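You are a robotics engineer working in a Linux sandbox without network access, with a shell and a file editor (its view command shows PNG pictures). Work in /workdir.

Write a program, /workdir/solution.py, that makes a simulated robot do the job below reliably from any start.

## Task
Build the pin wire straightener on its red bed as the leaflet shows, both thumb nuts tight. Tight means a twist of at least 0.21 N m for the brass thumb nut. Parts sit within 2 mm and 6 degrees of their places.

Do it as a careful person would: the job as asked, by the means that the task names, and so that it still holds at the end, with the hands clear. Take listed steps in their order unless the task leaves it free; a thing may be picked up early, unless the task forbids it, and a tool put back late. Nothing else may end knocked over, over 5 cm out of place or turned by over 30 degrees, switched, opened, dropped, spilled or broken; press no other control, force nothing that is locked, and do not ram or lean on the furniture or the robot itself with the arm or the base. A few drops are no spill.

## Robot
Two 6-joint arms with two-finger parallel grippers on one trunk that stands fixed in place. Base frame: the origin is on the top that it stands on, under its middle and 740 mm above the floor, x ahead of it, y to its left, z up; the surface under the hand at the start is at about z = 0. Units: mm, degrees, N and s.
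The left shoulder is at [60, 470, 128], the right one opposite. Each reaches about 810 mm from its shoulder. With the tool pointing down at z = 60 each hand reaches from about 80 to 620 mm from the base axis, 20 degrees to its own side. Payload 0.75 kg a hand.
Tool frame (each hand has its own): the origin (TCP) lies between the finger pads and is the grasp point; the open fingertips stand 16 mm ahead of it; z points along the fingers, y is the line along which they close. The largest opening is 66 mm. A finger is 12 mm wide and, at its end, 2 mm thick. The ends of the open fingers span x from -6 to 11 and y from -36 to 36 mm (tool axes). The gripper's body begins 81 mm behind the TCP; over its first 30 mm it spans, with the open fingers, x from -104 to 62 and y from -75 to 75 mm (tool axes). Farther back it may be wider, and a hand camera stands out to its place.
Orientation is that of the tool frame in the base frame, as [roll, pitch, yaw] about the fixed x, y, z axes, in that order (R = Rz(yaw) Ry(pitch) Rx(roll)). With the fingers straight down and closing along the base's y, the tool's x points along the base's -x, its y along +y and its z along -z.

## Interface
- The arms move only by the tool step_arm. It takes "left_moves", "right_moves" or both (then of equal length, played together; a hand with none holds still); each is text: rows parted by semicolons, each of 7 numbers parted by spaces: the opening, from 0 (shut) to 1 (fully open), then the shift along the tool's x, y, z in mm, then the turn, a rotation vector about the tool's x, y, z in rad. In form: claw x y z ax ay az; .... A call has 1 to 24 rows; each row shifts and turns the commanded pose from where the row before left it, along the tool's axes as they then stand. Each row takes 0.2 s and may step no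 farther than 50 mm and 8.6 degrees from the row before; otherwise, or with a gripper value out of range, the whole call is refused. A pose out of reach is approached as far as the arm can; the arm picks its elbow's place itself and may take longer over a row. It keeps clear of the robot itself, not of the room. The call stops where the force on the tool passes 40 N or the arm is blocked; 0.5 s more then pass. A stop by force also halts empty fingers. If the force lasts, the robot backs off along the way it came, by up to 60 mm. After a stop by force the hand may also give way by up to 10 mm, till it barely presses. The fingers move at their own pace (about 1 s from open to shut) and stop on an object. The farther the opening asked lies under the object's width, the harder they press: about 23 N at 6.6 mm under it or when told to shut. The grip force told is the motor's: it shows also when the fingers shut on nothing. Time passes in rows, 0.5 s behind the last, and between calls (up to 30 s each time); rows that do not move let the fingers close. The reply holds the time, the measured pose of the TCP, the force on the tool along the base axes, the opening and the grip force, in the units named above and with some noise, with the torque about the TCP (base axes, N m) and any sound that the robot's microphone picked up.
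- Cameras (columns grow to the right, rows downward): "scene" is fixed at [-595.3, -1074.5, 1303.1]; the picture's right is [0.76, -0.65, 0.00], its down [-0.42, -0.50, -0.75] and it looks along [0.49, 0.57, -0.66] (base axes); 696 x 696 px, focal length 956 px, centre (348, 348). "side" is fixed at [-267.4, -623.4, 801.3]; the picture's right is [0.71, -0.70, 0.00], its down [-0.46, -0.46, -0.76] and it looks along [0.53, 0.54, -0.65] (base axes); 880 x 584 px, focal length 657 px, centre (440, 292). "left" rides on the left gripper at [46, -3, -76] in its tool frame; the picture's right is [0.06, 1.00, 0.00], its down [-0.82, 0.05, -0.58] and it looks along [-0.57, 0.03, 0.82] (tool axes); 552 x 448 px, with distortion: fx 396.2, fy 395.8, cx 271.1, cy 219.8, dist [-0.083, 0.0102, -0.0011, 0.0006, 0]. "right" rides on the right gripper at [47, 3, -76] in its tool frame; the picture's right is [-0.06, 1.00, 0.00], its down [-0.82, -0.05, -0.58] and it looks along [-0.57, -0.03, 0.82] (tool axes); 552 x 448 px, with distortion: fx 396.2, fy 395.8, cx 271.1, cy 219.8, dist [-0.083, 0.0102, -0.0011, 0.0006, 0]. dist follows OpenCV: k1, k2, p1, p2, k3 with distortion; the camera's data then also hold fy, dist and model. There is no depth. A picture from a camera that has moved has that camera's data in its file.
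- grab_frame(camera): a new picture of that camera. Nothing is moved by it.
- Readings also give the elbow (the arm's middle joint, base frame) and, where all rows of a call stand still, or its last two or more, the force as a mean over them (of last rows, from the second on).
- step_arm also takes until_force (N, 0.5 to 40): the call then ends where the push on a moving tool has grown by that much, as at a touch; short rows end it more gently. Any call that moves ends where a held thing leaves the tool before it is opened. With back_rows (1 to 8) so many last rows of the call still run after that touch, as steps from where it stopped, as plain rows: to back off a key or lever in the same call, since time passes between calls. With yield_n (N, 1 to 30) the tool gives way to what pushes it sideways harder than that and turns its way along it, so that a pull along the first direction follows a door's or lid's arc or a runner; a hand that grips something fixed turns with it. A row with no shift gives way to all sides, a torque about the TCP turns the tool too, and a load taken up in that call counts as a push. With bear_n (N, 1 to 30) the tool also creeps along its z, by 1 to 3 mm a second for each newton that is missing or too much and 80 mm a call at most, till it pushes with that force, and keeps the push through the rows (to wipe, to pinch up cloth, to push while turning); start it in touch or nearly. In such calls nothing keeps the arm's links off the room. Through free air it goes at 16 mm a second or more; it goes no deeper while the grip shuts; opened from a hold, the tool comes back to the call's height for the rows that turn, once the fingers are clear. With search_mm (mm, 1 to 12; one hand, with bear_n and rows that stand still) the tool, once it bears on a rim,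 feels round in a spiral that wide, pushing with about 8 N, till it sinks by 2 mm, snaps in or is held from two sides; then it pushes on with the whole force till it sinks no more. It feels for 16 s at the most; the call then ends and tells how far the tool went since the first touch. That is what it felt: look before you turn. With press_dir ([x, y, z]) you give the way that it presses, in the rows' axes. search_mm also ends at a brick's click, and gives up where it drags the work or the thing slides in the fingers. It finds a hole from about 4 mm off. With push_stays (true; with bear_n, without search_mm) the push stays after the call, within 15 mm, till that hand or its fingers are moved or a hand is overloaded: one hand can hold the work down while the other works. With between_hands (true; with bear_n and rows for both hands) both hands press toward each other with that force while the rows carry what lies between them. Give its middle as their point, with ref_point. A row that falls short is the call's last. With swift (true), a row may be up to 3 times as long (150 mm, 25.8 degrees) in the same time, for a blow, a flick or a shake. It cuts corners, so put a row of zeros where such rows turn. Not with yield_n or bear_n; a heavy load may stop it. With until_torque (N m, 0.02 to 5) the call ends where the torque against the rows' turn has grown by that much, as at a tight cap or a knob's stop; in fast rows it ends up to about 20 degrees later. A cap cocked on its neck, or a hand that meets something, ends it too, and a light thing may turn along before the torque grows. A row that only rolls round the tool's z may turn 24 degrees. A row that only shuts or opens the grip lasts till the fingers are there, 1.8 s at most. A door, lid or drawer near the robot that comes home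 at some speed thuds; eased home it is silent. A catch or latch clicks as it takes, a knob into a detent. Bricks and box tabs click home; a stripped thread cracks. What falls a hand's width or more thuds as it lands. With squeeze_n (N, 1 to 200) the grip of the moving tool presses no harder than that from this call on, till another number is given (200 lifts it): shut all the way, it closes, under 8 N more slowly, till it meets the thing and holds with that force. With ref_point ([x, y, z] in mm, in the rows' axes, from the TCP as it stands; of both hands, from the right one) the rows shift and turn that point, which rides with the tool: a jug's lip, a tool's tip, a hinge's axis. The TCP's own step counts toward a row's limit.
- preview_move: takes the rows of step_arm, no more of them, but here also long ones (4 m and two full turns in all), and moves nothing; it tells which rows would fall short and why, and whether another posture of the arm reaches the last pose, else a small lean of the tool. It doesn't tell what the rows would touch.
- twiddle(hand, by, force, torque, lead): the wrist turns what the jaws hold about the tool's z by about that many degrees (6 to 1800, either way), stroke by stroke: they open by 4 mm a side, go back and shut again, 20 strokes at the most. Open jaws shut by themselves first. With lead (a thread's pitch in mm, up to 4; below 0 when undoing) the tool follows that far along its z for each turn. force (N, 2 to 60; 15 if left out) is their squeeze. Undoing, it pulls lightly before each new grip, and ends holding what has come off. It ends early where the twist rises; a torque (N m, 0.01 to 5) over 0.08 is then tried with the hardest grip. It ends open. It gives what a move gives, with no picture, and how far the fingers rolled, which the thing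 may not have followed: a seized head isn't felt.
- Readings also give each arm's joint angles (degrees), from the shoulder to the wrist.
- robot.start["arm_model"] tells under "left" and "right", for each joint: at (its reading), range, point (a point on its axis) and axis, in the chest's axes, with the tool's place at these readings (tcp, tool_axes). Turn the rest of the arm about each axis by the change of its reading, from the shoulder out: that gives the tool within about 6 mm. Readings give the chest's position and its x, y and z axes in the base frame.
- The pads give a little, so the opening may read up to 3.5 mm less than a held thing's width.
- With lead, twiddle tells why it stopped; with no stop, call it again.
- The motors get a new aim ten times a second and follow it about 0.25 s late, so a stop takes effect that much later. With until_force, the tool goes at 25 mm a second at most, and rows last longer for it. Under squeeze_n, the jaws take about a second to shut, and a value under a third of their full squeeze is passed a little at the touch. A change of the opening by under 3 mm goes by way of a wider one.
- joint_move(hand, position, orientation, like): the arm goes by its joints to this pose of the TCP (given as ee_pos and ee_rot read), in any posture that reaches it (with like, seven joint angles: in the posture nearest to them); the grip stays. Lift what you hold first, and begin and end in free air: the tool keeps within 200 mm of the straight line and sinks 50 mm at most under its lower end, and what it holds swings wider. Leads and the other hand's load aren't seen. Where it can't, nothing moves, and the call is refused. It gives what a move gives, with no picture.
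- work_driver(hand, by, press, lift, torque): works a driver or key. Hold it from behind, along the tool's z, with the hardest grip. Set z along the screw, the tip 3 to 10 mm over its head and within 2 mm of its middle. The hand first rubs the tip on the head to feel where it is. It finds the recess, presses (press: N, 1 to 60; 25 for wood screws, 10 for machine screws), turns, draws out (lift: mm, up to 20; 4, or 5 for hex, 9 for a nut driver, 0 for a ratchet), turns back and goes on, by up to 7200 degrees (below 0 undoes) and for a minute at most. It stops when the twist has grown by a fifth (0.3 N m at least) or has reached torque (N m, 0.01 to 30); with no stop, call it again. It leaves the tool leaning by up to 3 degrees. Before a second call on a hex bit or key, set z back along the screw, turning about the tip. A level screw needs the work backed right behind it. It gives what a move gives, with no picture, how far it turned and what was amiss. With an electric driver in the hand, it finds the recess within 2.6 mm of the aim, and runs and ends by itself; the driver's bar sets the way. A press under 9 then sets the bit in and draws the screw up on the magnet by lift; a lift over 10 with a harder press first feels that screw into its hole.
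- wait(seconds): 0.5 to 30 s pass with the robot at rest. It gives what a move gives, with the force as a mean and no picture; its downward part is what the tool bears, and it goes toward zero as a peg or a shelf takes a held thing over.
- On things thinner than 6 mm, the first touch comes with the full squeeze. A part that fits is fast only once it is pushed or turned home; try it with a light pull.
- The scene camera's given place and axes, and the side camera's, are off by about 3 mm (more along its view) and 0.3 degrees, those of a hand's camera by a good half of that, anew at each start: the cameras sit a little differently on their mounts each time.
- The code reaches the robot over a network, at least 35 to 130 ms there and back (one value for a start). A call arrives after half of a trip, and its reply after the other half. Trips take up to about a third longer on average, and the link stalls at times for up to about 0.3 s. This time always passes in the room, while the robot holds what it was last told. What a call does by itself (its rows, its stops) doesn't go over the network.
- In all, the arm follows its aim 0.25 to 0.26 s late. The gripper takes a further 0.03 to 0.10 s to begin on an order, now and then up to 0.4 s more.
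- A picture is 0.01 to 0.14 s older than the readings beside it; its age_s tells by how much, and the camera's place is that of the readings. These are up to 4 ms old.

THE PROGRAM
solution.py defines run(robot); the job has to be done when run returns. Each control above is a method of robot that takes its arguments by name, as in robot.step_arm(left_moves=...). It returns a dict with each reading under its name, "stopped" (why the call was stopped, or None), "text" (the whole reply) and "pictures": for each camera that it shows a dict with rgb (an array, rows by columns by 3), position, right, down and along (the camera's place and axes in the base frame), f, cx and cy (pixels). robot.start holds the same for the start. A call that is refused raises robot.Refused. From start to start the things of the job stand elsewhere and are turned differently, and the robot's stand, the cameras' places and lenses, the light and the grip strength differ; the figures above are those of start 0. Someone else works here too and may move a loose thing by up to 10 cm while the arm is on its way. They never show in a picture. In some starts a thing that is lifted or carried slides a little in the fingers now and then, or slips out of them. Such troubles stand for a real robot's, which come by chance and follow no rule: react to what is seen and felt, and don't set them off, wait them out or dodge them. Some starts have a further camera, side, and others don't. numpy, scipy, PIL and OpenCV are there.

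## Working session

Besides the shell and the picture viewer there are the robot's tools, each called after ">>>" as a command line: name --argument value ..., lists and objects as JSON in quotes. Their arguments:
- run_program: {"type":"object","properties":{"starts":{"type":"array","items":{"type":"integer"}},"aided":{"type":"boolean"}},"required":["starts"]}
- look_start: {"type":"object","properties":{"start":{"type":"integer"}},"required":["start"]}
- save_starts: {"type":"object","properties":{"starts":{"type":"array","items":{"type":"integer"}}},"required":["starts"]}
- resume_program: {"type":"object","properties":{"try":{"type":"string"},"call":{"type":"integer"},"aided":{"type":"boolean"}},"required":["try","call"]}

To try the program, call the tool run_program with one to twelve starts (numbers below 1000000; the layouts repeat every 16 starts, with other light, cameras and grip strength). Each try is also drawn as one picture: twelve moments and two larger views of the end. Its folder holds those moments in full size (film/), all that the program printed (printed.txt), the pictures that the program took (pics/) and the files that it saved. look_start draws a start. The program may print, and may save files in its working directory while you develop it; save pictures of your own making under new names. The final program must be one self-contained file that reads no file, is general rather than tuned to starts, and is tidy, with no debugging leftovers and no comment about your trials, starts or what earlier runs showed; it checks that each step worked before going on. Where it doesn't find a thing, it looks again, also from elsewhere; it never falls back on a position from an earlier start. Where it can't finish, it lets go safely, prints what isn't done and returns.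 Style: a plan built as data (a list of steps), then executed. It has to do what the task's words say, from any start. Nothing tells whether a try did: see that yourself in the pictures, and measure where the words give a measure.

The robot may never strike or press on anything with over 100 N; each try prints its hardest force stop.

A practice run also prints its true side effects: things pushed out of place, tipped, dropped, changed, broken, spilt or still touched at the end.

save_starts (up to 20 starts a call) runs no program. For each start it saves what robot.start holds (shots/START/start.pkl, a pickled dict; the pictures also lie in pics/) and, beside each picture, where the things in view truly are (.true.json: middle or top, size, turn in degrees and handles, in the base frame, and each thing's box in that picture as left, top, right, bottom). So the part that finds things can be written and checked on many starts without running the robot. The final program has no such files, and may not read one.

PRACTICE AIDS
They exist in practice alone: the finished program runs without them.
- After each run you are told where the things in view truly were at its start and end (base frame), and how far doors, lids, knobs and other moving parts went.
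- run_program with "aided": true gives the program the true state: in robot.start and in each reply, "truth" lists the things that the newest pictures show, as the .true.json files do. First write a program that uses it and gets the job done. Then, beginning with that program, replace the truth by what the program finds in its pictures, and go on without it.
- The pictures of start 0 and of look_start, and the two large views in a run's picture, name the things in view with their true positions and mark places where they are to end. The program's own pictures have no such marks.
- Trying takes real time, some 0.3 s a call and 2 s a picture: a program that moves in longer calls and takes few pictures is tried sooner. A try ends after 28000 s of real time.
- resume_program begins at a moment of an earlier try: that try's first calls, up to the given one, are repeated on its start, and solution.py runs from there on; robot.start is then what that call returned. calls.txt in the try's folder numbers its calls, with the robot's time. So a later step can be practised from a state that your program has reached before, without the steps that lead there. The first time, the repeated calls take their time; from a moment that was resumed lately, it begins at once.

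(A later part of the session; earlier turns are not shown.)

```bash
cd /workdir; ls; wc -l src/*.py dev/*.py
```

```text
__pycache__
build.sh
cal1.py
cal2.py
cal3.py
cal4.py
cal5.py
cal6.py
cal7.py
cal8.py
dev
ed.py
fr1.py
fr2.py
fr3.py
kin0.py
lm.pkl
mont.py
obs_003_start0.pkl
obs_003_start4.pkl
obs_003_start9.pkl
pics
runs
shots
sol.py
solution.py
src
start0
top.py
v
views.pkl
  124 src/10_core.py
  131 src/15_view.py
  183 src/20_arm.py
   71 src/30_calib.py
   35 dev/collect.py
  544 total
```

```bash
cd /workdir; cat src/10_core.py src/15_view.py
```

```text
"""Build the pin wire straightener on its red bed.

The arms' readings are some millimetres and degrees off, so each arm is first calibrated
with its hand camera against the five holes of the bare bed.  Every part is then looked at
just before it is taken, measured again in the fingers, steered over its place by feedback
on the readings, and looked at once more when it has been let go.

Units are mm and degrees.  Poses are 4 x 4 matrices in the base frame.
"""
import itertools
from dataclasses import dataclass

import cv2
import numpy as np
from scipy.optimize import least_squares
from scipy.spatial.transform import Rotation

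# ---------------------------------------------------------------------------------------
# The kit.  Places are given in the bed's frame, whose origin is on the table under its middle.
# ---------------------------------------------------------------------------------------

HOLES = np.array([(17.5, -56), (-17.5, -28), (17.5, 0), (-17.5, 28), (17.5, 56)])
STUDS = np.array([(0.0, -98), (0.0, 98)])
HOLE_RADIUS, BED_TOP, POST_TOP, STUD_TOP = 5.1, 20.0, 49.0, 68.0
AXLE_RADIUS, AXLE_LENGTH, AXLE_TOP = 5.0, 52.0, 56.0
RACK_PITCH, RACK_TOP, RACK_AXLE_TOP = 42.0, 26.0, 60.0
PLATE_SIZE, PLATE_STAND_TOP = np.array([54.0, 228.0, 6.0]), 18.0
LEAFLET_WIDTH, LEAFLET_HEIGHT, LEAFLET_SETBACK, LEAFLET_DEPTH = 420.0, 273.0, 130.0, 195.0


@dataclass(frozen=True)
class Ring:
    """A kind of loose part with a bore."""
    name: str
    radius: float
    bore: float
    height: float
    brass: bool
    count: int


SPACER = Ring("spacer", 9.5, 5.5, 9.0, True, 5)
ROLLER = Ring("roller", 18.0, 5.5, 18.0, False, 5)
NUT = Ring("thumb nut", 15.0, 4.0, 12.0, True, 2)


class Trouble(Exception):
    """An attempt went wrong; the step may be tried again."""


# ---------------------------------------------------------------------------------------
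# Geometry
# ---------------------------------------------------------------------------------------

UP = np.array([0.0, 0.0, 1.0])


def turn(axis, degrees):
    """Pose(s) turned about one coordinate axis."""
    angle = np.radians(degrees)
    i = "xyz".index(axis)
    j, k = (i + 1) % 3, (i + 2) % 3
    pose = np.zeros(np.shape(angle) + (4, 4))
    pose[..., i, i] = pose[..., 3, 3] = 1
    pose[..., j, j] = pose[..., k, k] = np.cos(angle)
    pose[..., k, j], pose[..., j, k] = np.sin(angle), -np.sin(angle)
    return pose


def shift(offset):
    """Pose(s) shifted by an offset."""
    offset = np.asarray(offset, float)
    pose = np.tile(np.eye(4), offset.shape[:-1] + (1, 1))
    pose[..., :3, 3] = offset
    return pose


def nudge(offset, degrees):
    """A pose from an offset and a rotation vector."""
    pose = shift(offset)
    pose[:3, :3] = Rotation.from_rotvec(np.radians(degrees)).as_matrix()
    return pose


def flat_pose(x, y, yaw):
    return shift([x, y, 0]) @ turn("z", yaw)


def inverse(pose):
    return np.linalg.inv(pose)


def apply(pose, points):
    """Points carried by one pose, or by each of several."""
    points = np.asarray(points, float)
    origin = pose[..., :3, 3] if points.ndim == 1 else pose[..., None, :3, 3]
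    return points @ np.swapaxes(pose[..., :3, :3], -1, -2) + origin


def at_height(xy, z):
    xy = np.asarray(xy, float)[..., :2]
    return np.concatenate([xy, np.full(xy.shape[:-1] + (1,), float(z))], axis=-1)


def norm(vectors):
    return np.linalg.norm(vectors, axis=-1)


def angle_of(pose):
    """How far a pose is turned, in degrees."""
    cosine = (np.trace(pose[..., :3, :3], axis1=-2, axis2=-1) - 1) / 2
    return np.degrees(np.arccos(np.clip(cosine, -1, 1)))


def yaw_of(pose):
    return np.degrees(np.arctan2(pose[1, 0], pose[0, 0]))


def tool_pose(place, yaw, lean=0.0, point=(0, 0, 0)):
    """The tool pointing down, leaning towards the heading `yaw`, with its `point` at `place`."""
    attitude = turn("z", yaw) @ turn("y", 180 - np.asarray(lean, float))
    return shift(place) @ attitude @ shift(-np.asarray(point, float))


# ---------------------------------------------------------------------------------------
# Pictures
# ---------------------------------------------------------------------------------------

FINGER_TIP = 16.5


def camera_pose(picture):
    pose = shift(picture["position"])
    axes = np.column_stack([picture["right"], picture["down"], picture["along"]])
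    pose[:3, :3] = Rotation.from_matrix(axes).as_matrix()
    return pose


def finger_points(opening, back):
    """Points on both fingers' outlines, at these distances behind their tips (tool frame)."""
    back = np.asarray(back, float)
    flare = np.minimum(back, 62)
    low, high, thick = -2.5 - 0.18 * flare, 9.5 + 0.3 * flare, 2.5 + 0.33 * flare
    points = [np.column_stack([low + across * (high - low), opening / 2 + deep * thick, FINGER_TIP - back])
              for across in np.linspace(0, 1, 4) for deep in (0, 1)]
    return np.array([np.vstack(points) * [1, sign, 1] for sign in (1, -1)])


class View:
    """A picture with its camera.  A hand camera's pose follows its arm's calibration."""

    def __init__(self, picture, arm=None, q=None, opening=None):
        self.picture, self.arm, self.q, self.opening = picture, arm, q, opening
        self.image = cv2.GaussianBlur(picture["rgb"], (0, 0), 0.6)
        self.focal = np.array([picture["f"], picture.get("fy", picture["f"])])
        self.centre = np.array([picture["cx"], picture["cy"]])
        self.distortion = np.array(picture.get("dist", np.zeros(5)), float)
        self.clear = np.full(self.image.shape[:2], 255, np.uint8)
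        self.update()

    def update(self):
        if self.arm is None:
            self.pose = camera_pose(self.picture)
            return
        self.tool = self.arm.pose_at(self.q)
        self.pose = self.tool @ self.arm.camera_in_tool()
        self.clear[:] = 255
        for finger in finger_points(self.opening, [0, 25, 50, 62]):
            local = apply(inverse(self.arm.camera_in_tool()), finger)
            outline = cv2.convexHull(self.pixels(local).astype(np.int32))
            cv2.fillConvexPoly(self.clear, outline, 0)
            cv2.polylines(self.clear, [outline], True, 0, 7)

    def pixels(self, local):
        """Pixels of points in the camera's frame."""
        xy = local[..., :2] / np.maximum(local[..., 2:], 1.0)
        x, y = np.moveaxis(xy, -1, 0)
        k1, k2, p1, p2, _ = self.distortion
        r2 = np.minimum(x * x + y * y, 2.0)
        skew = np.stack([2 * p1 * x * y + p2 * (r2 + 2 * x * x), p1 * (r2 + 2 * y * y) + 2 * p2 * x * y], axis=-1)
        return (xy * (1 + k1 * r2 + k2 * r2 * r2)[..., None] + np.clip(skew, -0.01, 0.01)) * self.focal + self.centre

    def project(self, points):
        return self.pixels((points - self.pose[:3, 3]) @ self.pose[:3, :3])

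    def on_level(self, pixels, z):
        """Where the rays of pixels meet the height z."""
        flat = (np.reshape(pixels, (-1, 1, 2)) - self.centre) / self.focal
        flat = cv2.undistortPoints(flat, np.eye(3), self.distortion).reshape(-1, 2)
        rays = at_height(flat, 1) @ self.pose[:3, :3].T
        return self.pose[:3, 3] + rays * ((z - self.pose[2, 3]) / np.minimum(rays[:, 2:], -1e-3))

    def sample(self, pixels):
        """Colours at pixels, and whether each is in the picture and clear of the fingers."""
        grid = np.asarray(pixels, np.float32)
        shape = grid.shape[:-1]
        grid = np.clip(grid.reshape(shape[0], -1, 2), -9, 9999)
        colours = cv2.remap(self.image.astype(np.float32), grid, None, cv2.INTER_LINEAR)
        seen = cv2.remap(self.clear, grid, None, cv2.INTER_LINEAR) == 255
        return colours.reshape(shape + (3,)), seen.reshape(shape)

    def colours(self, points):
        return self.sample(self.project(points))


def is_red(colours):
    red, green, blue = np.moveaxis(colours.astype(np.float32), -1, 0)
    return (red > 1.75 * green) & (red > 1.75 * blue) & (red > 35)


def circle(radius, z=0.0, count=48):
    """An outline: points on a level circle, and a second point just beyond each."""
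    angles = np.linspace(0, 2 * np.pi, count, endpoint=False) + np.array([[0], [0.01]])
    return np.stack([radius * np.cos(angles), radius * np.sin(angles), np.full_like(angles, z)], axis=-1)


def find_edges(view, outline, reach):
    """The strongest edge within `reach` pixels across each point of an outline."""
    pixels, beyond = view.project(outline)
    normals = (beyond - pixels)[:, ::-1] * [1, -1]
    normals /= norm(normals)[:, None] + 1e-12
    offsets = np.arange(-reach - 1, reach + 1.01, 0.5)
    colours, seen = view.sample(pixels[:, None] + offsets[:, None] * normals[:, None])
    slope = norm(colours[:, 2:] - colours[:, :-2])
    peak, rows = slope[:, 1:-1].argmax(axis=1) + 1, np.arange(len(pixels))
    before, top, after = (slope[rows, peak + i] for i in (-1, 0, 1))
    offset = offsets[peak + 1] + 0.25 * (before - after) / np.minimum(before - 2 * top + after, -1e-6)
    seen = seen.all(axis=1)
    return pixels + offset[:, None] * normals, normals, seen & (top > 3) & (top >= np.maximum(before, after)), seen


def fit_outline(views, outline_at, guess, spread, reaches=(5, 3, 2)):
    """Fit the parameters of an outline to the edges in some views.

    Gives the parameters and the share of the visible outline that lies on an edge.
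    """
    guess = best = np.array(guess, float)
    for reach in reaches:
        edges = [find_edges(view, outline_at(best), reach) for view in views]

        def misses(values):
            points = outline_at(values)[0]
            return np.concatenate([((view.project(points) - pixels) * normals).sum(axis=1)[found]
                                   for view, (pixels, normals, found, _) in zip(views, edges)])

        for _ in range(3):
            miss = misses(best)
            slopes = np.column_stack([(misses(best + step) - miss) / 1e-3 for step in np.diag(spread) * 1e-3])
            weights = 1 / (1 + (miss / (0.25 * reach)) ** 2) ** 2
            hessian = (slopes.T * weights) @ slopes + np.eye(len(best))
            best = best - spread * np.linalg.solve(hessian, slopes.T @ (weights * miss) + (best - guess) / spread)
    visible = sum(seen.sum() for *_, seen in edges)
    return best, (np.abs(misses(best)) < 0.9).sum() / max(visible, 0.4 * len(edges[0][3]))
```

```bash
cd /workdir; cat src/20_arm.py src/30_calib.py dev/collect.py build.sh
```

```text
# ---------------------------------------------------------------------------------------
# An arm
# ---------------------------------------------------------------------------------------

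FULL_OPENING = 66.0
JOINT_LOW = np.array([-170, -88, 14, -85, 12, -168])
JOINT_HIGH = np.array([170, 78, 162, 85, 122, 168])
# How far each joint rests from its aim after turning forward, and after turning back.
LAG_FORWARD = np.array([-0.15, -0.25, -0.55, -0.2, -0.25, -0.2])
LAG_BACK = np.array([0.15, 1.45, 0.6, 0.2, 0.25, 0.2])
# What calibration may find: joint offsets, camera shift and turn, base shift and tilt.
ERROR_SPREAD = np.array([1.0] * 3 + [3.0] * 3 + [1.5] * 3 + [0.15] * 3 + [5.0] * 3 + [0.4] * 2)


class Arm:
    """Kinematics, calibration and motion of one arm.

    Joint angles are those of the ideal linkage that gives the read pose.  The methods take and
    give true poses: the read ones corrected by the calibration in `errors`.
    """

    def __init__(self, robot, hand):
        self.robot, self.hand = robot, hand
        self.side = 1 if hand == "left" else -1
        model = robot.start["arm_model"][hand]
        points = np.array(model["point"])
        self.shoulder = points[1] + robot.start["chest position"]
        self.links = norm(np.diff([points[1], points[3], points[5], model["tcp"]], axis=0))
        self.errors = np.zeros(len(ERROR_SPREAD))
        self.opening = FULL_OPENING
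        self.held = None
        self.biases = [np.zeros(3)]
        self.lag = (LAG_FORWARD + LAG_BACK) / 2
        self.reply = robot.start
        picture = robot.start["pictures"][hand]
        self.mount = inverse(self._read_pose()) @ camera_pose(picture)
        self.mount[:3, 3] = 46.45, -2.8 * self.side, -76.1
        self.biases = [(camera_pose(picture) @ inverse(self.mount) - self._read_pose())[:3, 3]]
        self.q = self._solve(self._read_pose())

    # Kinematics

    def frames(self, q):
        """The ideal linkage's elbow, wrist and tool poses."""
        a, b, c, d, e, f = np.moveaxis(q, -1, 0)
        upper, fore, hand = (shift(UP * length) for length in self.links)
        elbow = shift(self.shoulder) @ turn("z", a) @ turn("y", b) @ upper
        wrist = elbow @ turn("y", c) @ fore
        return elbow, wrist, wrist @ turn("z", d) @ turn("y", e) @ turn("z", f) @ hand

    def _solve(self, pose):
        """The ideal linkage's joint angles, elbow up; NaN beyond its reach."""
        upper, fore, hand = self.links
        x, y, z = np.moveaxis(apply(pose, -UP * hand) - self.shoulder, -1, 0)
        with np.errstate(invalid="ignore"):
            c = np.arccos((x * x + y * y + z * z - upper ** 2 - fore ** 2) / (2 * upper * fore))
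        b = np.arctan2(np.hypot(x, y), z) - np.arctan2(fore * np.sin(c), upper + fore * np.cos(c))
        a, b, c = np.degrees([np.arctan2(y, x), b, c])
        w = turn("y", -b - c) @ turn("z", -a) @ pose
        wrist = np.degrees([np.arctan2(w[..., 1, 2], w[..., 0, 2]),
                            np.arctan2(np.hypot(w[..., 0, 2], w[..., 1, 2]), w[..., 2, 2]),
                            np.arctan2(w[..., 2, 1], -w[..., 2, 0])])
        return np.stack([a, b, c, *wrist], axis=-1)

    def _base(self, errors):
        return nudge(self.shoulder + errors[12:15], [*errors[15:], 0]) @ shift(-self.shoulder)

    def pose_at(self, q, errors=None):
        errors = self.errors if errors is None else errors
        return self._base(errors) @ self.frames(q + errors[:6])[2]

    def camera_in_tool(self, errors=None):
        errors = self.errors if errors is None else errors
        return shift(errors[6:9]) @ self.mount @ nudge([0, 0, 0], errors[9:12])

    def joints_for(self, pose):
        return self._solve(inverse(self._base(self.errors)) @ pose) - self.errors[:6]

    def reaches(self, pose):
        q = self.joints_for(pose)
        return np.all((q > JOINT_LOW) & (q < JOINT_HIGH), axis=-1)

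    def heading_to(self, place):
        offset = np.asarray(place)[:2] - self.shoulder[:2]
        return np.degrees(np.arctan2(offset[1], offset[0]))

    # Readings

    def _read_pose(self):
        pose = shift(self.reply[self.hand + "_ee_pos"] + np.mean(self.biases, axis=0))
        pose[:3, :3] = Rotation.from_euler("xyz", self.reply[self.hand + "_ee_rot"], degrees=True).as_matrix()
        return pose

    @property
    def pose(self):
        return self.pose_at(self.q)

    @property
    def width(self):
        return self.reply[self.hand + "_grip_width"]

    def take_reply(self, reply, aim=None):
        """Note the readings, and where in its play each joint now rests."""
        self.reply = reply
        before, self.q = self.q, self._solve(self._read_pose())
        aim = before - self.lag if aim is None else aim
        moved, asked = self.q - before, aim - (before - self.lag)
        lag = np.clip(self.q - aim, LAG_FORWARD, LAG_BACK)
        lag = np.where((moved > 0.2) & (asked > 0), LAG_FORWARD, lag)
        self.lag = np.where((moved < -0.2) & (asked < 0), LAG_BACK, lag)
        return reply

    def look(self):
        picture = self.robot.grab_frame(camera=self.hand)["pictures"][self.hand]
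        return View(picture, self, self._solve(camera_pose(picture) @ inverse(self.mount)), self.width)

    def learn_bias(self, view):
        """The position reading has a constant bias that the camera's data do not have."""
        self.biases.append(self.frames(view.q)[2][:3, 3] - self.reply[self.hand + "_ee_pos"])

    # Motion

    def _rows(self, aims):
        poses = self.frames(np.vstack([self.q - self.lag, aims]))[2]
        steps = inverse(poses[:-1]) @ poses[1:]
        turns = Rotation.from_matrix(steps[:, :3, :3]).as_rotvec()
        rows = np.column_stack([np.full(len(steps), self.opening / FULL_OPENING), steps[:, :3, 3], turns])
        return {self.hand + "_moves": ";".join(" ".join(f"{v:.5f}" for v in row) for row in rows)}

    def send(self, aims, **options):
        """Lead the aim through a list of joint angles."""
        aims = np.array(aims)
        if not np.isfinite(aims).all():
            raise Trouble("a pose is out of reach")
        for chunk in np.array_split(aims, -(-len(aims) // 24)):
            self.take_reply(self.robot.step_arm(**self._rows(chunk), **options), chunk[-1])
            if self.reply["stopped"]:
                break
        return self.reply

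    def rest(self, rows=1, **options):
        return self.send([self.q - self.lag] * rows, **options)

    def set_opening(self, opening, rows=1, **options):
        self.opening = float(np.clip(opening, 0, FULL_OPENING))
        return self.rest(rows, **options)

    def _aim_for(self, goal, heading):
        """The aim that brings the joints to `goal` when they arrive turning the way of `heading`."""
        edge = np.where(heading > 0, LAG_FORWARD, LAG_BACK)
        return goal - self.lag - (edge - self.lag) * np.clip(np.abs(heading) / 0.12, 0, 1)

    def follow(self, path, pace=40.0, **options):
        """Move along a dense path of joint angles that starts at the present ones, easing in and out."""
        poses = self.frames(path)[2]
        steps = inverse(poses[:-1]) @ poses[1:]
        effort = np.append(0, np.cumsum(np.maximum(norm(steps[:, :3, 3]) / pace, angle_of(steps) / 6.5) + 1e-9))
        count = int(np.ceil(effort[-1])) + (2 if effort[-1] > 0.5 else 0)
        speed = np.minimum(1, np.minimum(np.arange(1, count + 1), np.arange(count, 0, -1)) / 3)
        along = np.cumsum(speed) / speed.sum() * effort[-1]
        goals = np.column_stack([np.interp(along, effort, joint) for joint in path.T])
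        lead = self._aim_for(path[-1], path[-1] - path[int(0.7 * (len(path) - 1))]) - path[-1]
        blend = np.minimum(1, np.arange(1, count + 1) / min(count, 3))[:, None]
        return self.send(goals - self.lag * (1 - blend) + lead * blend, **options)

    def line_to(self, pose):
        """Joint angles along the straight line to a pose."""
        start, share = self.pose, np.linspace(0, 1, 12)[:, None]
        poses = shift(start[:3, 3] + share * (pose[:3, 3] - start[:3, 3]))
        spin = Rotation.from_matrix(pose[:3, :3] @ start[:3, :3].T).as_rotvec()
        poses[:, :3, :3] = Rotation.from_rotvec(share * spin).as_matrix() @ start[:3, :3]
        path = self.joints_for(poses)
        if not np.isfinite(path).all():
            raise Trouble("a pose is out of reach")
        return path

    def move(self, pose, pace=20.0, **options):
        return self.follow(self.line_to(pose), pace, **options)

    def lift(self, rise, pace=20.0):
        return self.move(shift(UP * rise) @ self.pose, pace)


# ---------------------------------------------------------------------------------------
# Finding the bed, and calibrating the arms on it
# ---------------------------------------------------------------------------------------

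def bed_candidates(views):
    """Middles of red patches that could be the bed, the likeliest first."""
    found = []
    for view in views:
        count, labels = cv2.connectedComponents((is_red(view.image) & (view.clear > 0)).astype(np.uint8))
        for label in np.flatnonzero(np.bincount(labels.ravel())[1:] > 300) + 1:
            outline = max(cv2.findContours((labels == label).astype(np.uint8), cv2.RETR_EXTERNAL,
                                           cv2.CHAIN_APPROX_NONE)[0], key=len)
            points = view.on_level(outline, BED_TOP - 4)[:, :2].astype(np.float32)
            middle, sides, _ = cv2.minAreaRect(points)
            misfit = abs(max(sides) - 290) + 2 * abs(min(sides) - 110)
            if 60 < middle[0] < 600 and abs(middle[1]) < 600:
                found.append((misfit, middle))
    return [np.array(middle) for _, middle in sorted(found)]


def find_holes(view):
    """The pixels of the bed's five holes in the order of HOLES, or None."""
    red = view.image[..., 0]
    around = cv2.morphologyEx(red, cv2.MORPH_CLOSE, np.ones((41, 41), np.uint8))
    dark = (red < 0.72 * around).astype(np.uint8)
    paint, spots = is_red(view.image), []
    for outline in cv2.findContours(dark, cv2.RETR_LIST, cv2.CHAIN_APPROX_NONE)[0]:
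        if not 25 < cv2.contourArea(outline) < 1200:
            continue
        middle = outline[:, 0].mean(axis=0)
        rim = np.clip(middle + 1.6 * (outline[:, 0] - middle), 0, np.array(red.shape[::-1]) - 1).astype(int)
        if paint[rim[:, 1], rim[:, 0]].mean() < 0.9:
            continue
        (x, y, radius), support = fit_outline([view], lambda v: circle(v[2], BED_TOP) + [v[0], v[1], 0],
                                              [*view.on_level(middle, BED_TOP)[0, :2], HOLE_RADIUS], [3, 3, 1], (3, 2))
        if support > 0.8 and abs(radius - HOLE_RADIUS) < 1.1:
            spots.append(complex(x, y))
    spots, pattern = np.array(spots), HOLES @ [1, 1j]
    for first, last in itertools.permutations(spots, 2):
        scale = (last - first) / (pattern[-1] - pattern[0])
        gaps = np.abs(first + scale * (pattern - pattern[0]) - spots[:, None])
        if abs(abs(scale) - 1) < 0.2 and gaps.min(axis=0).max() < 6:
            matched = spots[gaps.argmin(axis=0)]
            return view.project(at_height(np.column_stack([matched.real, matched.imag]), BED_TOP))
    return None


def calibrate(arms, sightings, bed):
    """Fit the arms' errors and the bed's place (x, y, yaw) to (view, hole pixels) pairs."""
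    size = len(ERROR_SPREAD)

    def misses(values):
        holes = apply(flat_pose(*values[:3]), at_height(HOLES, BED_TOP))
        result = []
        for arm, scaled in zip(arms, values[3:].reshape(-1, size)):
            own = [(view, pixels) for view, pixels in sightings if view.arm is arm]
            if own:
                errors = scaled * ERROR_SPREAD
                cameras = arm.pose_at(np.array([view.q for view, _ in own]), errors) @ arm.camera_in_tool(errors)
                seen = own[0][0].pixels(apply(inverse(cameras), holes))
                result.append((seen - [pixels for _, pixels in own]).ravel() / 0.25)
        return np.concatenate(result + [values[3:]])

    values = np.concatenate([bed] + [arm.errors / ERROR_SPREAD for arm in arms])
    values = least_squares(misses, values, max_nfev=8).x
    fit = least_squares(misses, values, loss="soft_l1", f_scale=2, max_nfev=15)
    for arm, scaled in zip(arms, fit.x[3:].reshape(-1, size)):
        arm.errors = scaled * ERROR_SPREAD
    return fit.x[:3], 0.25 * np.median(np.abs(fit.fun[:10 * len(sightings)]))


import pickle,time
def swing(arm,pose):
    q=arm.joints_for(pose); r=arm.follow(np.linspace(arm.q,q,30))
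    if r['stopped']: print('stopped',r['stopped'])
def bed_look(arm,bed,dyaw,lean,dist):
    yaw=arm.heading_to(bed)+dyaw*arm.side
    for extra in range(0,200,15):
        for l in (lean,lean+8,lean+16):
            ray=np.array([-np.sin(np.radians(27)),0,np.cos(np.radians(27))])
            T=tool_pose(at_height(bed,BED_TOP),yaw,l,arm.mount[:3,3]+ray*(dist+extra))
            if arm.reaches(T) and T[2,3]>105 and arm.joints_for(T)[2]>24: return T
def run(robot):
    arms=[Arm(robot,h) for h in('left','right')]; log=[]; out=open('out.txt','w')
    def P(*a): print(*a,file=out,flush=True)
    np.set_printoptions(precision=2,suppress=True,linewidth=170)
    for a in arms: swing(a,tool_pose([270,450*a.side,300],0))
    fixed=[View(robot.grab_frame(camera=c)['pictures'][c]) for c in('scene','side') if c in robot.start['pictures']]
    c=bed_candidates(fixed); P('bed',c); bed=np.array([*c[0],0.]); S=[]; views=[]
    for a in arms:
        for x,y,z,yaw,lean in[(300,440,310,0,-10),(330,230,320,-10,-10),(200,230,300,-100,-12),(150,330,280,-140,0),(240,330,290,60,-10)]:
            T=tool_pose([x,y*a.side,z],yaw*a.side,lean)
            if not a.reaches(T): P('unreach',x,y,a.joints_for(T)); continue
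            swing(a,T); a.rest(); v=a.look(); views.append(v)
        n=0
        for dyaw,lean,dist in[(0,5,290),(45,-5,250),(60,10,200),(30,25,260),(0,20,210),(-35,25,280),(-45,5,230),(-25,-10,270),(-30,12,185),(10,-8,190),(25,5,350)]:
            T=bed_look(a,bed,dyaw,lean,dist)
            if T is None: P('none',dyaw,lean,dist); continue
            swing(a,T); a.rest(); v=a.look(); a.learn_bias(v); views.append(v); t=time.process_time(); px=find_holes(v)
            if px is not None:
                S.append((v,px)); n+=1
                if n in(1,3): bed,m=calibrate(arms,S,bed)
            P(a.hand,dyaw,lean,dist,px is not None,T[:3,3],a.pose[:3,3]-T[:3,3],round(time.process_time()-t,2))
        bed,m=calibrate(arms,S,bed); P(bed,m,a.errors)
        swing(a,tool_pose([270,450*a.side,300],0))
    pickle.dump(dict(bed=bed,errors=[a.errors for a in arms],fixed=[v.picture for v in fixed],views=[(v.arm.hand,v.picture,v.q,v.opening) for v in views]),open('data.pkl','wb'))
#!/bin/bash
cd /workdir; cat src/*.py "$@" > solution.py; python3 -m py_compile solution.py; cp solution.py sol.py
```

>>> run_program --starts '[13,0,14,6]'

```text
start 13: the program ran to its end; ended at 118 s after 89 calls; force stops 0; side effects: none; picture: runs/005_start13/film.png
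truly, at the start (base frame, mm): roller axle middle [380.0, 574.0, 34.0], turned -90.0 degrees; brass spacer middle [553.0, 441.0, 5.0], turned -59.0 degrees; grooved roller middle [208.0, -190.0, 9.0], turned 19.0 degrees; roller axle middle [380.0, 532.0, 34.0], turned -90.0 degrees; brass spacer middle [280.0, 434.0, 5.0], turned 30.0 degrees; grooved roller middle [326.0, -39.0, 9.0], turned 105.0 degrees; roller axle middle [380.0, 490.0, 34.0], turned -90.0 degrees; brass spacer middle [267.0, 312.0, 5.0], turned -112.0 degrees; grooved roller middle [297.0, -134.0, 9.0], turned -37.0 degrees; roller axle middle [380.0, 448.0, 34.0], turned -90.0 degrees; brass spacer middle [252.0, 494.0, 5.0], turned -41.0 degrees; grooved roller middle [250.0, 109.0, 9.0], turned -22.0 degrees; roller axle middle [380.0, 406.0, 34.0], turned -90.0 degrees; brass spacer middle [445.0, 387.0, 5.0], turned 32.0 degrees; grooved roller middle [45.0, 158.0, 9.0], turned 158.0 degrees; black bridge plate middle [400.0, -80.0, 21.0], turned -90.0 degrees
truly, at the end (base frame, mm): roller axle middle [380.0, 574.0, 34.0], turned -90.0 degrees; brass spacer middle [553.0, 441.0, 5.0], turned -59.0 degrees; grooved roller middle [208.0, -190.0, 9.0], turned 19.0 degrees; roller axle middle [380.0, 532.0, 34.0], turned -90.0 degrees; brass spacer middle [280.0, 434.0, 5.0], turned 30.0 degrees; grooved roller middle [326.0, -39.0, 9.0], turned 105.0 degrees; roller axle middle [380.0, 490.0, 34.0], turned -90.0 degrees; brass spacer middle [267.0, 312.0, 5.0], turned -112.0 degrees; grooved roller middle [297.0, -134.0, 9.0], turned -37.0 degrees; roller axle middle [380.0, 448.0, 34.0], turned -90.0 degrees; brass spacer middle [252.0, 494.0, 5.0], turned -41.0 degrees; grooved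 roller middle [250.0, 109.0, 9.0], turned -22.0 degrees; roller axle middle [380.0, 406.0, 34.0], turned -90.0 degrees; brass spacer middle [445.0, 387.0, 5.0], turned 32.0 degrees; grooved roller middle [45.0, 158.0, 9.0], turned 158.0 degrees; black bridge plate middle [400.0, -80.0, 21.0], turned -90.0 degrees

start 0: the program ran to its end; ended at 131 s after 104 calls; force stops 0; side effects: none; picture: runs/005_start0/film.png
truly, at the start (base frame, mm): roller axle middle [330.0, 374.0, 34.0], turned -90.0 degrees; brass spacer middle [195.0, 316.0, 5.0], turned -106.0 degrees; grooved roller middle [185.0, -158.0, 9.0], turned -65.0 degrees; roller axle middle [330.0, 332.0, 34.0], turned -90.0 degrees; brass spacer middle [183.0, 76.0, 5.0], turned -138.0 degrees; grooved roller middle [421.0, -298.0, 9.0], turned 11.0 degrees; roller axle middle [330.0, 290.0, 34.0], turned -90.0 degrees; brass spacer middle [80.0, 233.0, 5.0], turned -74.0 degrees; grooved roller middle [98.0, -321.0, 9.0], turned 170.0 degrees; roller axle middle [330.0, 248.0, 34.0], turned -90.0 degrees; brass spacer middle [271.0, 338.0, 5.0], turned 104.0 degrees; grooved roller middle [218.0, -348.0, 9.0], turned -75.0 degrees; roller axle middle [330.0, 206.0, 34.0], turned -90.0 degrees; brass spacer middle [345.0, 60.0, 5.0], turned -140.0 degrees; grooved roller middle [110.0, -16.0, 9.0], turned 1.0 degrees; black bridge plate middle [350.0, -280.0, 21.0], turned -90.0 degrees
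truly, at the end (base frame, mm): roller axle middle [330.0, 374.0, 34.0], turned -90.0 degrees; brass spacer middle [195.0, 316.0, 5.0], turned -106.0 degrees; grooved roller middle [185.0, -158.0, 9.0], turned -65.0 degrees; roller axle middle [330.0, 332.0, 34.0], turned -90.0 degrees; brass spacer middle [183.0, 76.0, 5.0], turned -138.0 degrees; grooved roller middle [421.0, -298.0, 9.0], turned 11.0 degrees; roller axle middle [330.0, 290.0, 34.0], turned -90.0 degrees; brass spacer middle [80.0, 233.0, 5.0], turned -74.0 degrees; grooved roller middle [98.0, -321.0, 9.0], turned 170.0 degrees; roller axle middle [330.0, 248.0, 34.0], turned -90.0 degrees; brass spacer middle [271.0, 338.0, 5.0], turned 104.0 degrees; grooved roller middle [218.0, -348.0, 9.0], turned -75.0 degrees; roller axle middle [330.0, 206.0, 34.0], turned -90.0 degrees; brass spacer middle [345.0, 60.0, 5.0], turned -140.0 degrees; grooved roller middle [110.0, -16.0, 9.0], turned 1.0 degrees; black bridge plate middle [350.0, -280.0, 21.0], turned -90.0 degrees

start 14: the program ran to its end; ended at 134 s after 104 calls; force stops 0; side effects: none; picture: runs/005_start14/film.png
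truly, at the start (base frame, mm): roller axle middle [380.0, 324.0, 34.0], turned -90.0 degrees; brass spacer middle [355.0, 374.0, 5.0], turned 6.0 degrees; grooved roller middle [226.0, -455.0, 9.0], turned -149.0 degrees; roller axle middle [380.0, 282.0, 34.0], turned -90.0 degrees; brass spacer middle [421.0, -185.0, 5.0], turned -118.0 degrees; grooved roller middle [176.0, -282.0, 9.0], turned 17.0 degrees; roller axle middle [380.0, 240.0, 34.0], turned -90.0 degrees; brass spacer middle [156.0, 47.0, 5.0], turned -98.0 degrees; grooved roller middle [217.0, -97.0, 9.0], turned 71.0 degrees; roller axle middle [380.0, 198.0, 34.0], turned -90.0 degrees; brass spacer middle [222.0, 359.0, 5.0], turned -138.0 degrees; grooved roller middle [563.0, -364.0, 9.0], turned 59.0 degrees; roller axle middle [380.0, 156.0, 34.0], turned -90.0 degrees; brass spacer middle [575.0, 232.0, 5.0], turned 5.0 degrees; grooved roller middle [112.0, -79.0, 9.0], turned 68.0 degrees; black bridge plate middle [400.0, -330.0, 21.0], turned -90.0 degrees
truly, at the end (base frame, mm): roller axle middle [380.0, 324.0, 34.0], turned -90.0 degrees; brass spacer middle [355.0, 374.0, 5.0], turned 6.0 degrees; grooved roller middle [226.0, -455.0, 9.0], turned -149.0 degrees; roller axle middle [380.0, 282.0, 34.0], turned -90.0 degrees; brass spacer middle [421.0, -185.0, 5.0], turned -118.0 degrees; grooved roller middle [176.0, -282.0, 9.0], turned 17.0 degrees; roller axle middle [380.0, 240.0, 34.0], turned -90.0 degrees; brass spacer middle [156.0, 47.0, 5.0], turned -98.0 degrees; grooved roller middle [217.0, -97.0, 9.0], turned 71.0 degrees; roller axle middle [380.0, 198.0, 34.0], turned -90.0 degrees; brass spacer middle [222.0, 359.0, 5.0], turned -138.0 degrees; grooved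 roller middle [563.0, -364.0, 9.0], turned 59.0 degrees; roller axle middle [380.0, 156.0, 34.0], turned -90.0 degrees; brass spacer middle [575.0, 232.0, 5.0], turned 5.0 degrees; grooved roller middle [112.0, -79.0, 9.0], turned 68.0 degrees; black bridge plate middle [400.0, -330.0, 21.0], turned -90.0 degrees
stopped stopped in row 7 (left hand): the arm was blocked (upper arm on something outside); the commanded pose is now the measured one

start 6: the program ran to its end; ended at 125 s after 104 calls; force stops 0; side effects: none; picture: runs/005_start6/film.png
truly, at the start (base frame, mm): roller axle middle [330.0, 324.0, 34.0], turned -90.0 degrees; brass spacer middle [361.0, 302.0, 5.0], turned -179.0 degrees; grooved roller middle [158.0, -83.0, 9.0], turned 54.0 degrees; roller axle middle [330.0, 282.0, 34.0], turned -90.0 degrees; brass spacer middle [195.0, 104.0, 5.0], turned 128.0 degrees; grooved roller middle [150.0, -159.0, 9.0], turned 35.0 degrees; roller axle middle [330.0, 240.0, 34.0], turned -90.0 degrees; brass spacer middle [205.0, 289.0, 5.0], turned 120.0 degrees; grooved roller middle [57.0, -267.0, 9.0], turned -173.0 degrees; roller axle middle [330.0, 198.0, 34.0], turned -90.0 degrees; brass spacer middle [58.0, 96.0, 5.0], turned -151.0 degrees; grooved roller middle [496.0, -258.0, 9.0], turned -175.0 degrees; roller axle middle [330.0, 156.0, 34.0], turned -90.0 degrees; brass spacer middle [376.0, 128.0, 5.0], turned -60.0 degrees; grooved roller middle [180.0, -268.0, 9.0], turned -152.0 degrees; black bridge plate middle [350.0, -330.0, 21.0], turned -90.0 degrees
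truly, at the end (base frame, mm): roller axle middle [330.0, 324.0, 34.0], turned -90.0 degrees; brass spacer middle [361.0, 302.0, 5.0], turned -179.0 degrees; grooved roller middle [158.0, -83.0, 9.0], turned 54.0 degrees; roller axle middle [330.0, 282.0, 34.0], turned -90.0 degrees; brass spacer middle [195.0, 104.0, 5.0], turned 128.0 degrees; grooved roller middle [150.0, -159.0, 9.0], turned 35.0 degrees; roller axle middle [330.0, 240.0, 34.0], turned -90.0 degrees; brass spacer middle [205.0, 289.0, 5.0], turned 120.0 degrees; grooved roller middle [57.0, -267.0, 9.0], turned -173.0 degrees; roller axle middle [330.0, 198.0, 34.0], turned -90.0 degrees; brass spacer middle [58.0, 96.0, 5.0], turned -151.0 degrees; grooved roller middle [496.0, -258.0, 9.0], turned -175.0 degrees; roller axle middle [330.0, 156.0, 34.0], turned -90.0 degrees; brass spacer middle [376.0, 128.0, 5.0], turned -60.0 degrees; grooved roller middle [180.0, -268.0, 9.0], turned -152.0 degrees; black bridge plate middle [350.0, -330.0, 21.0], turned -90.0 degrees
stopped stopped in row 7 (left hand): the arm was blocked (upper arm on something outside); the commanded pose is now the measured one
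```

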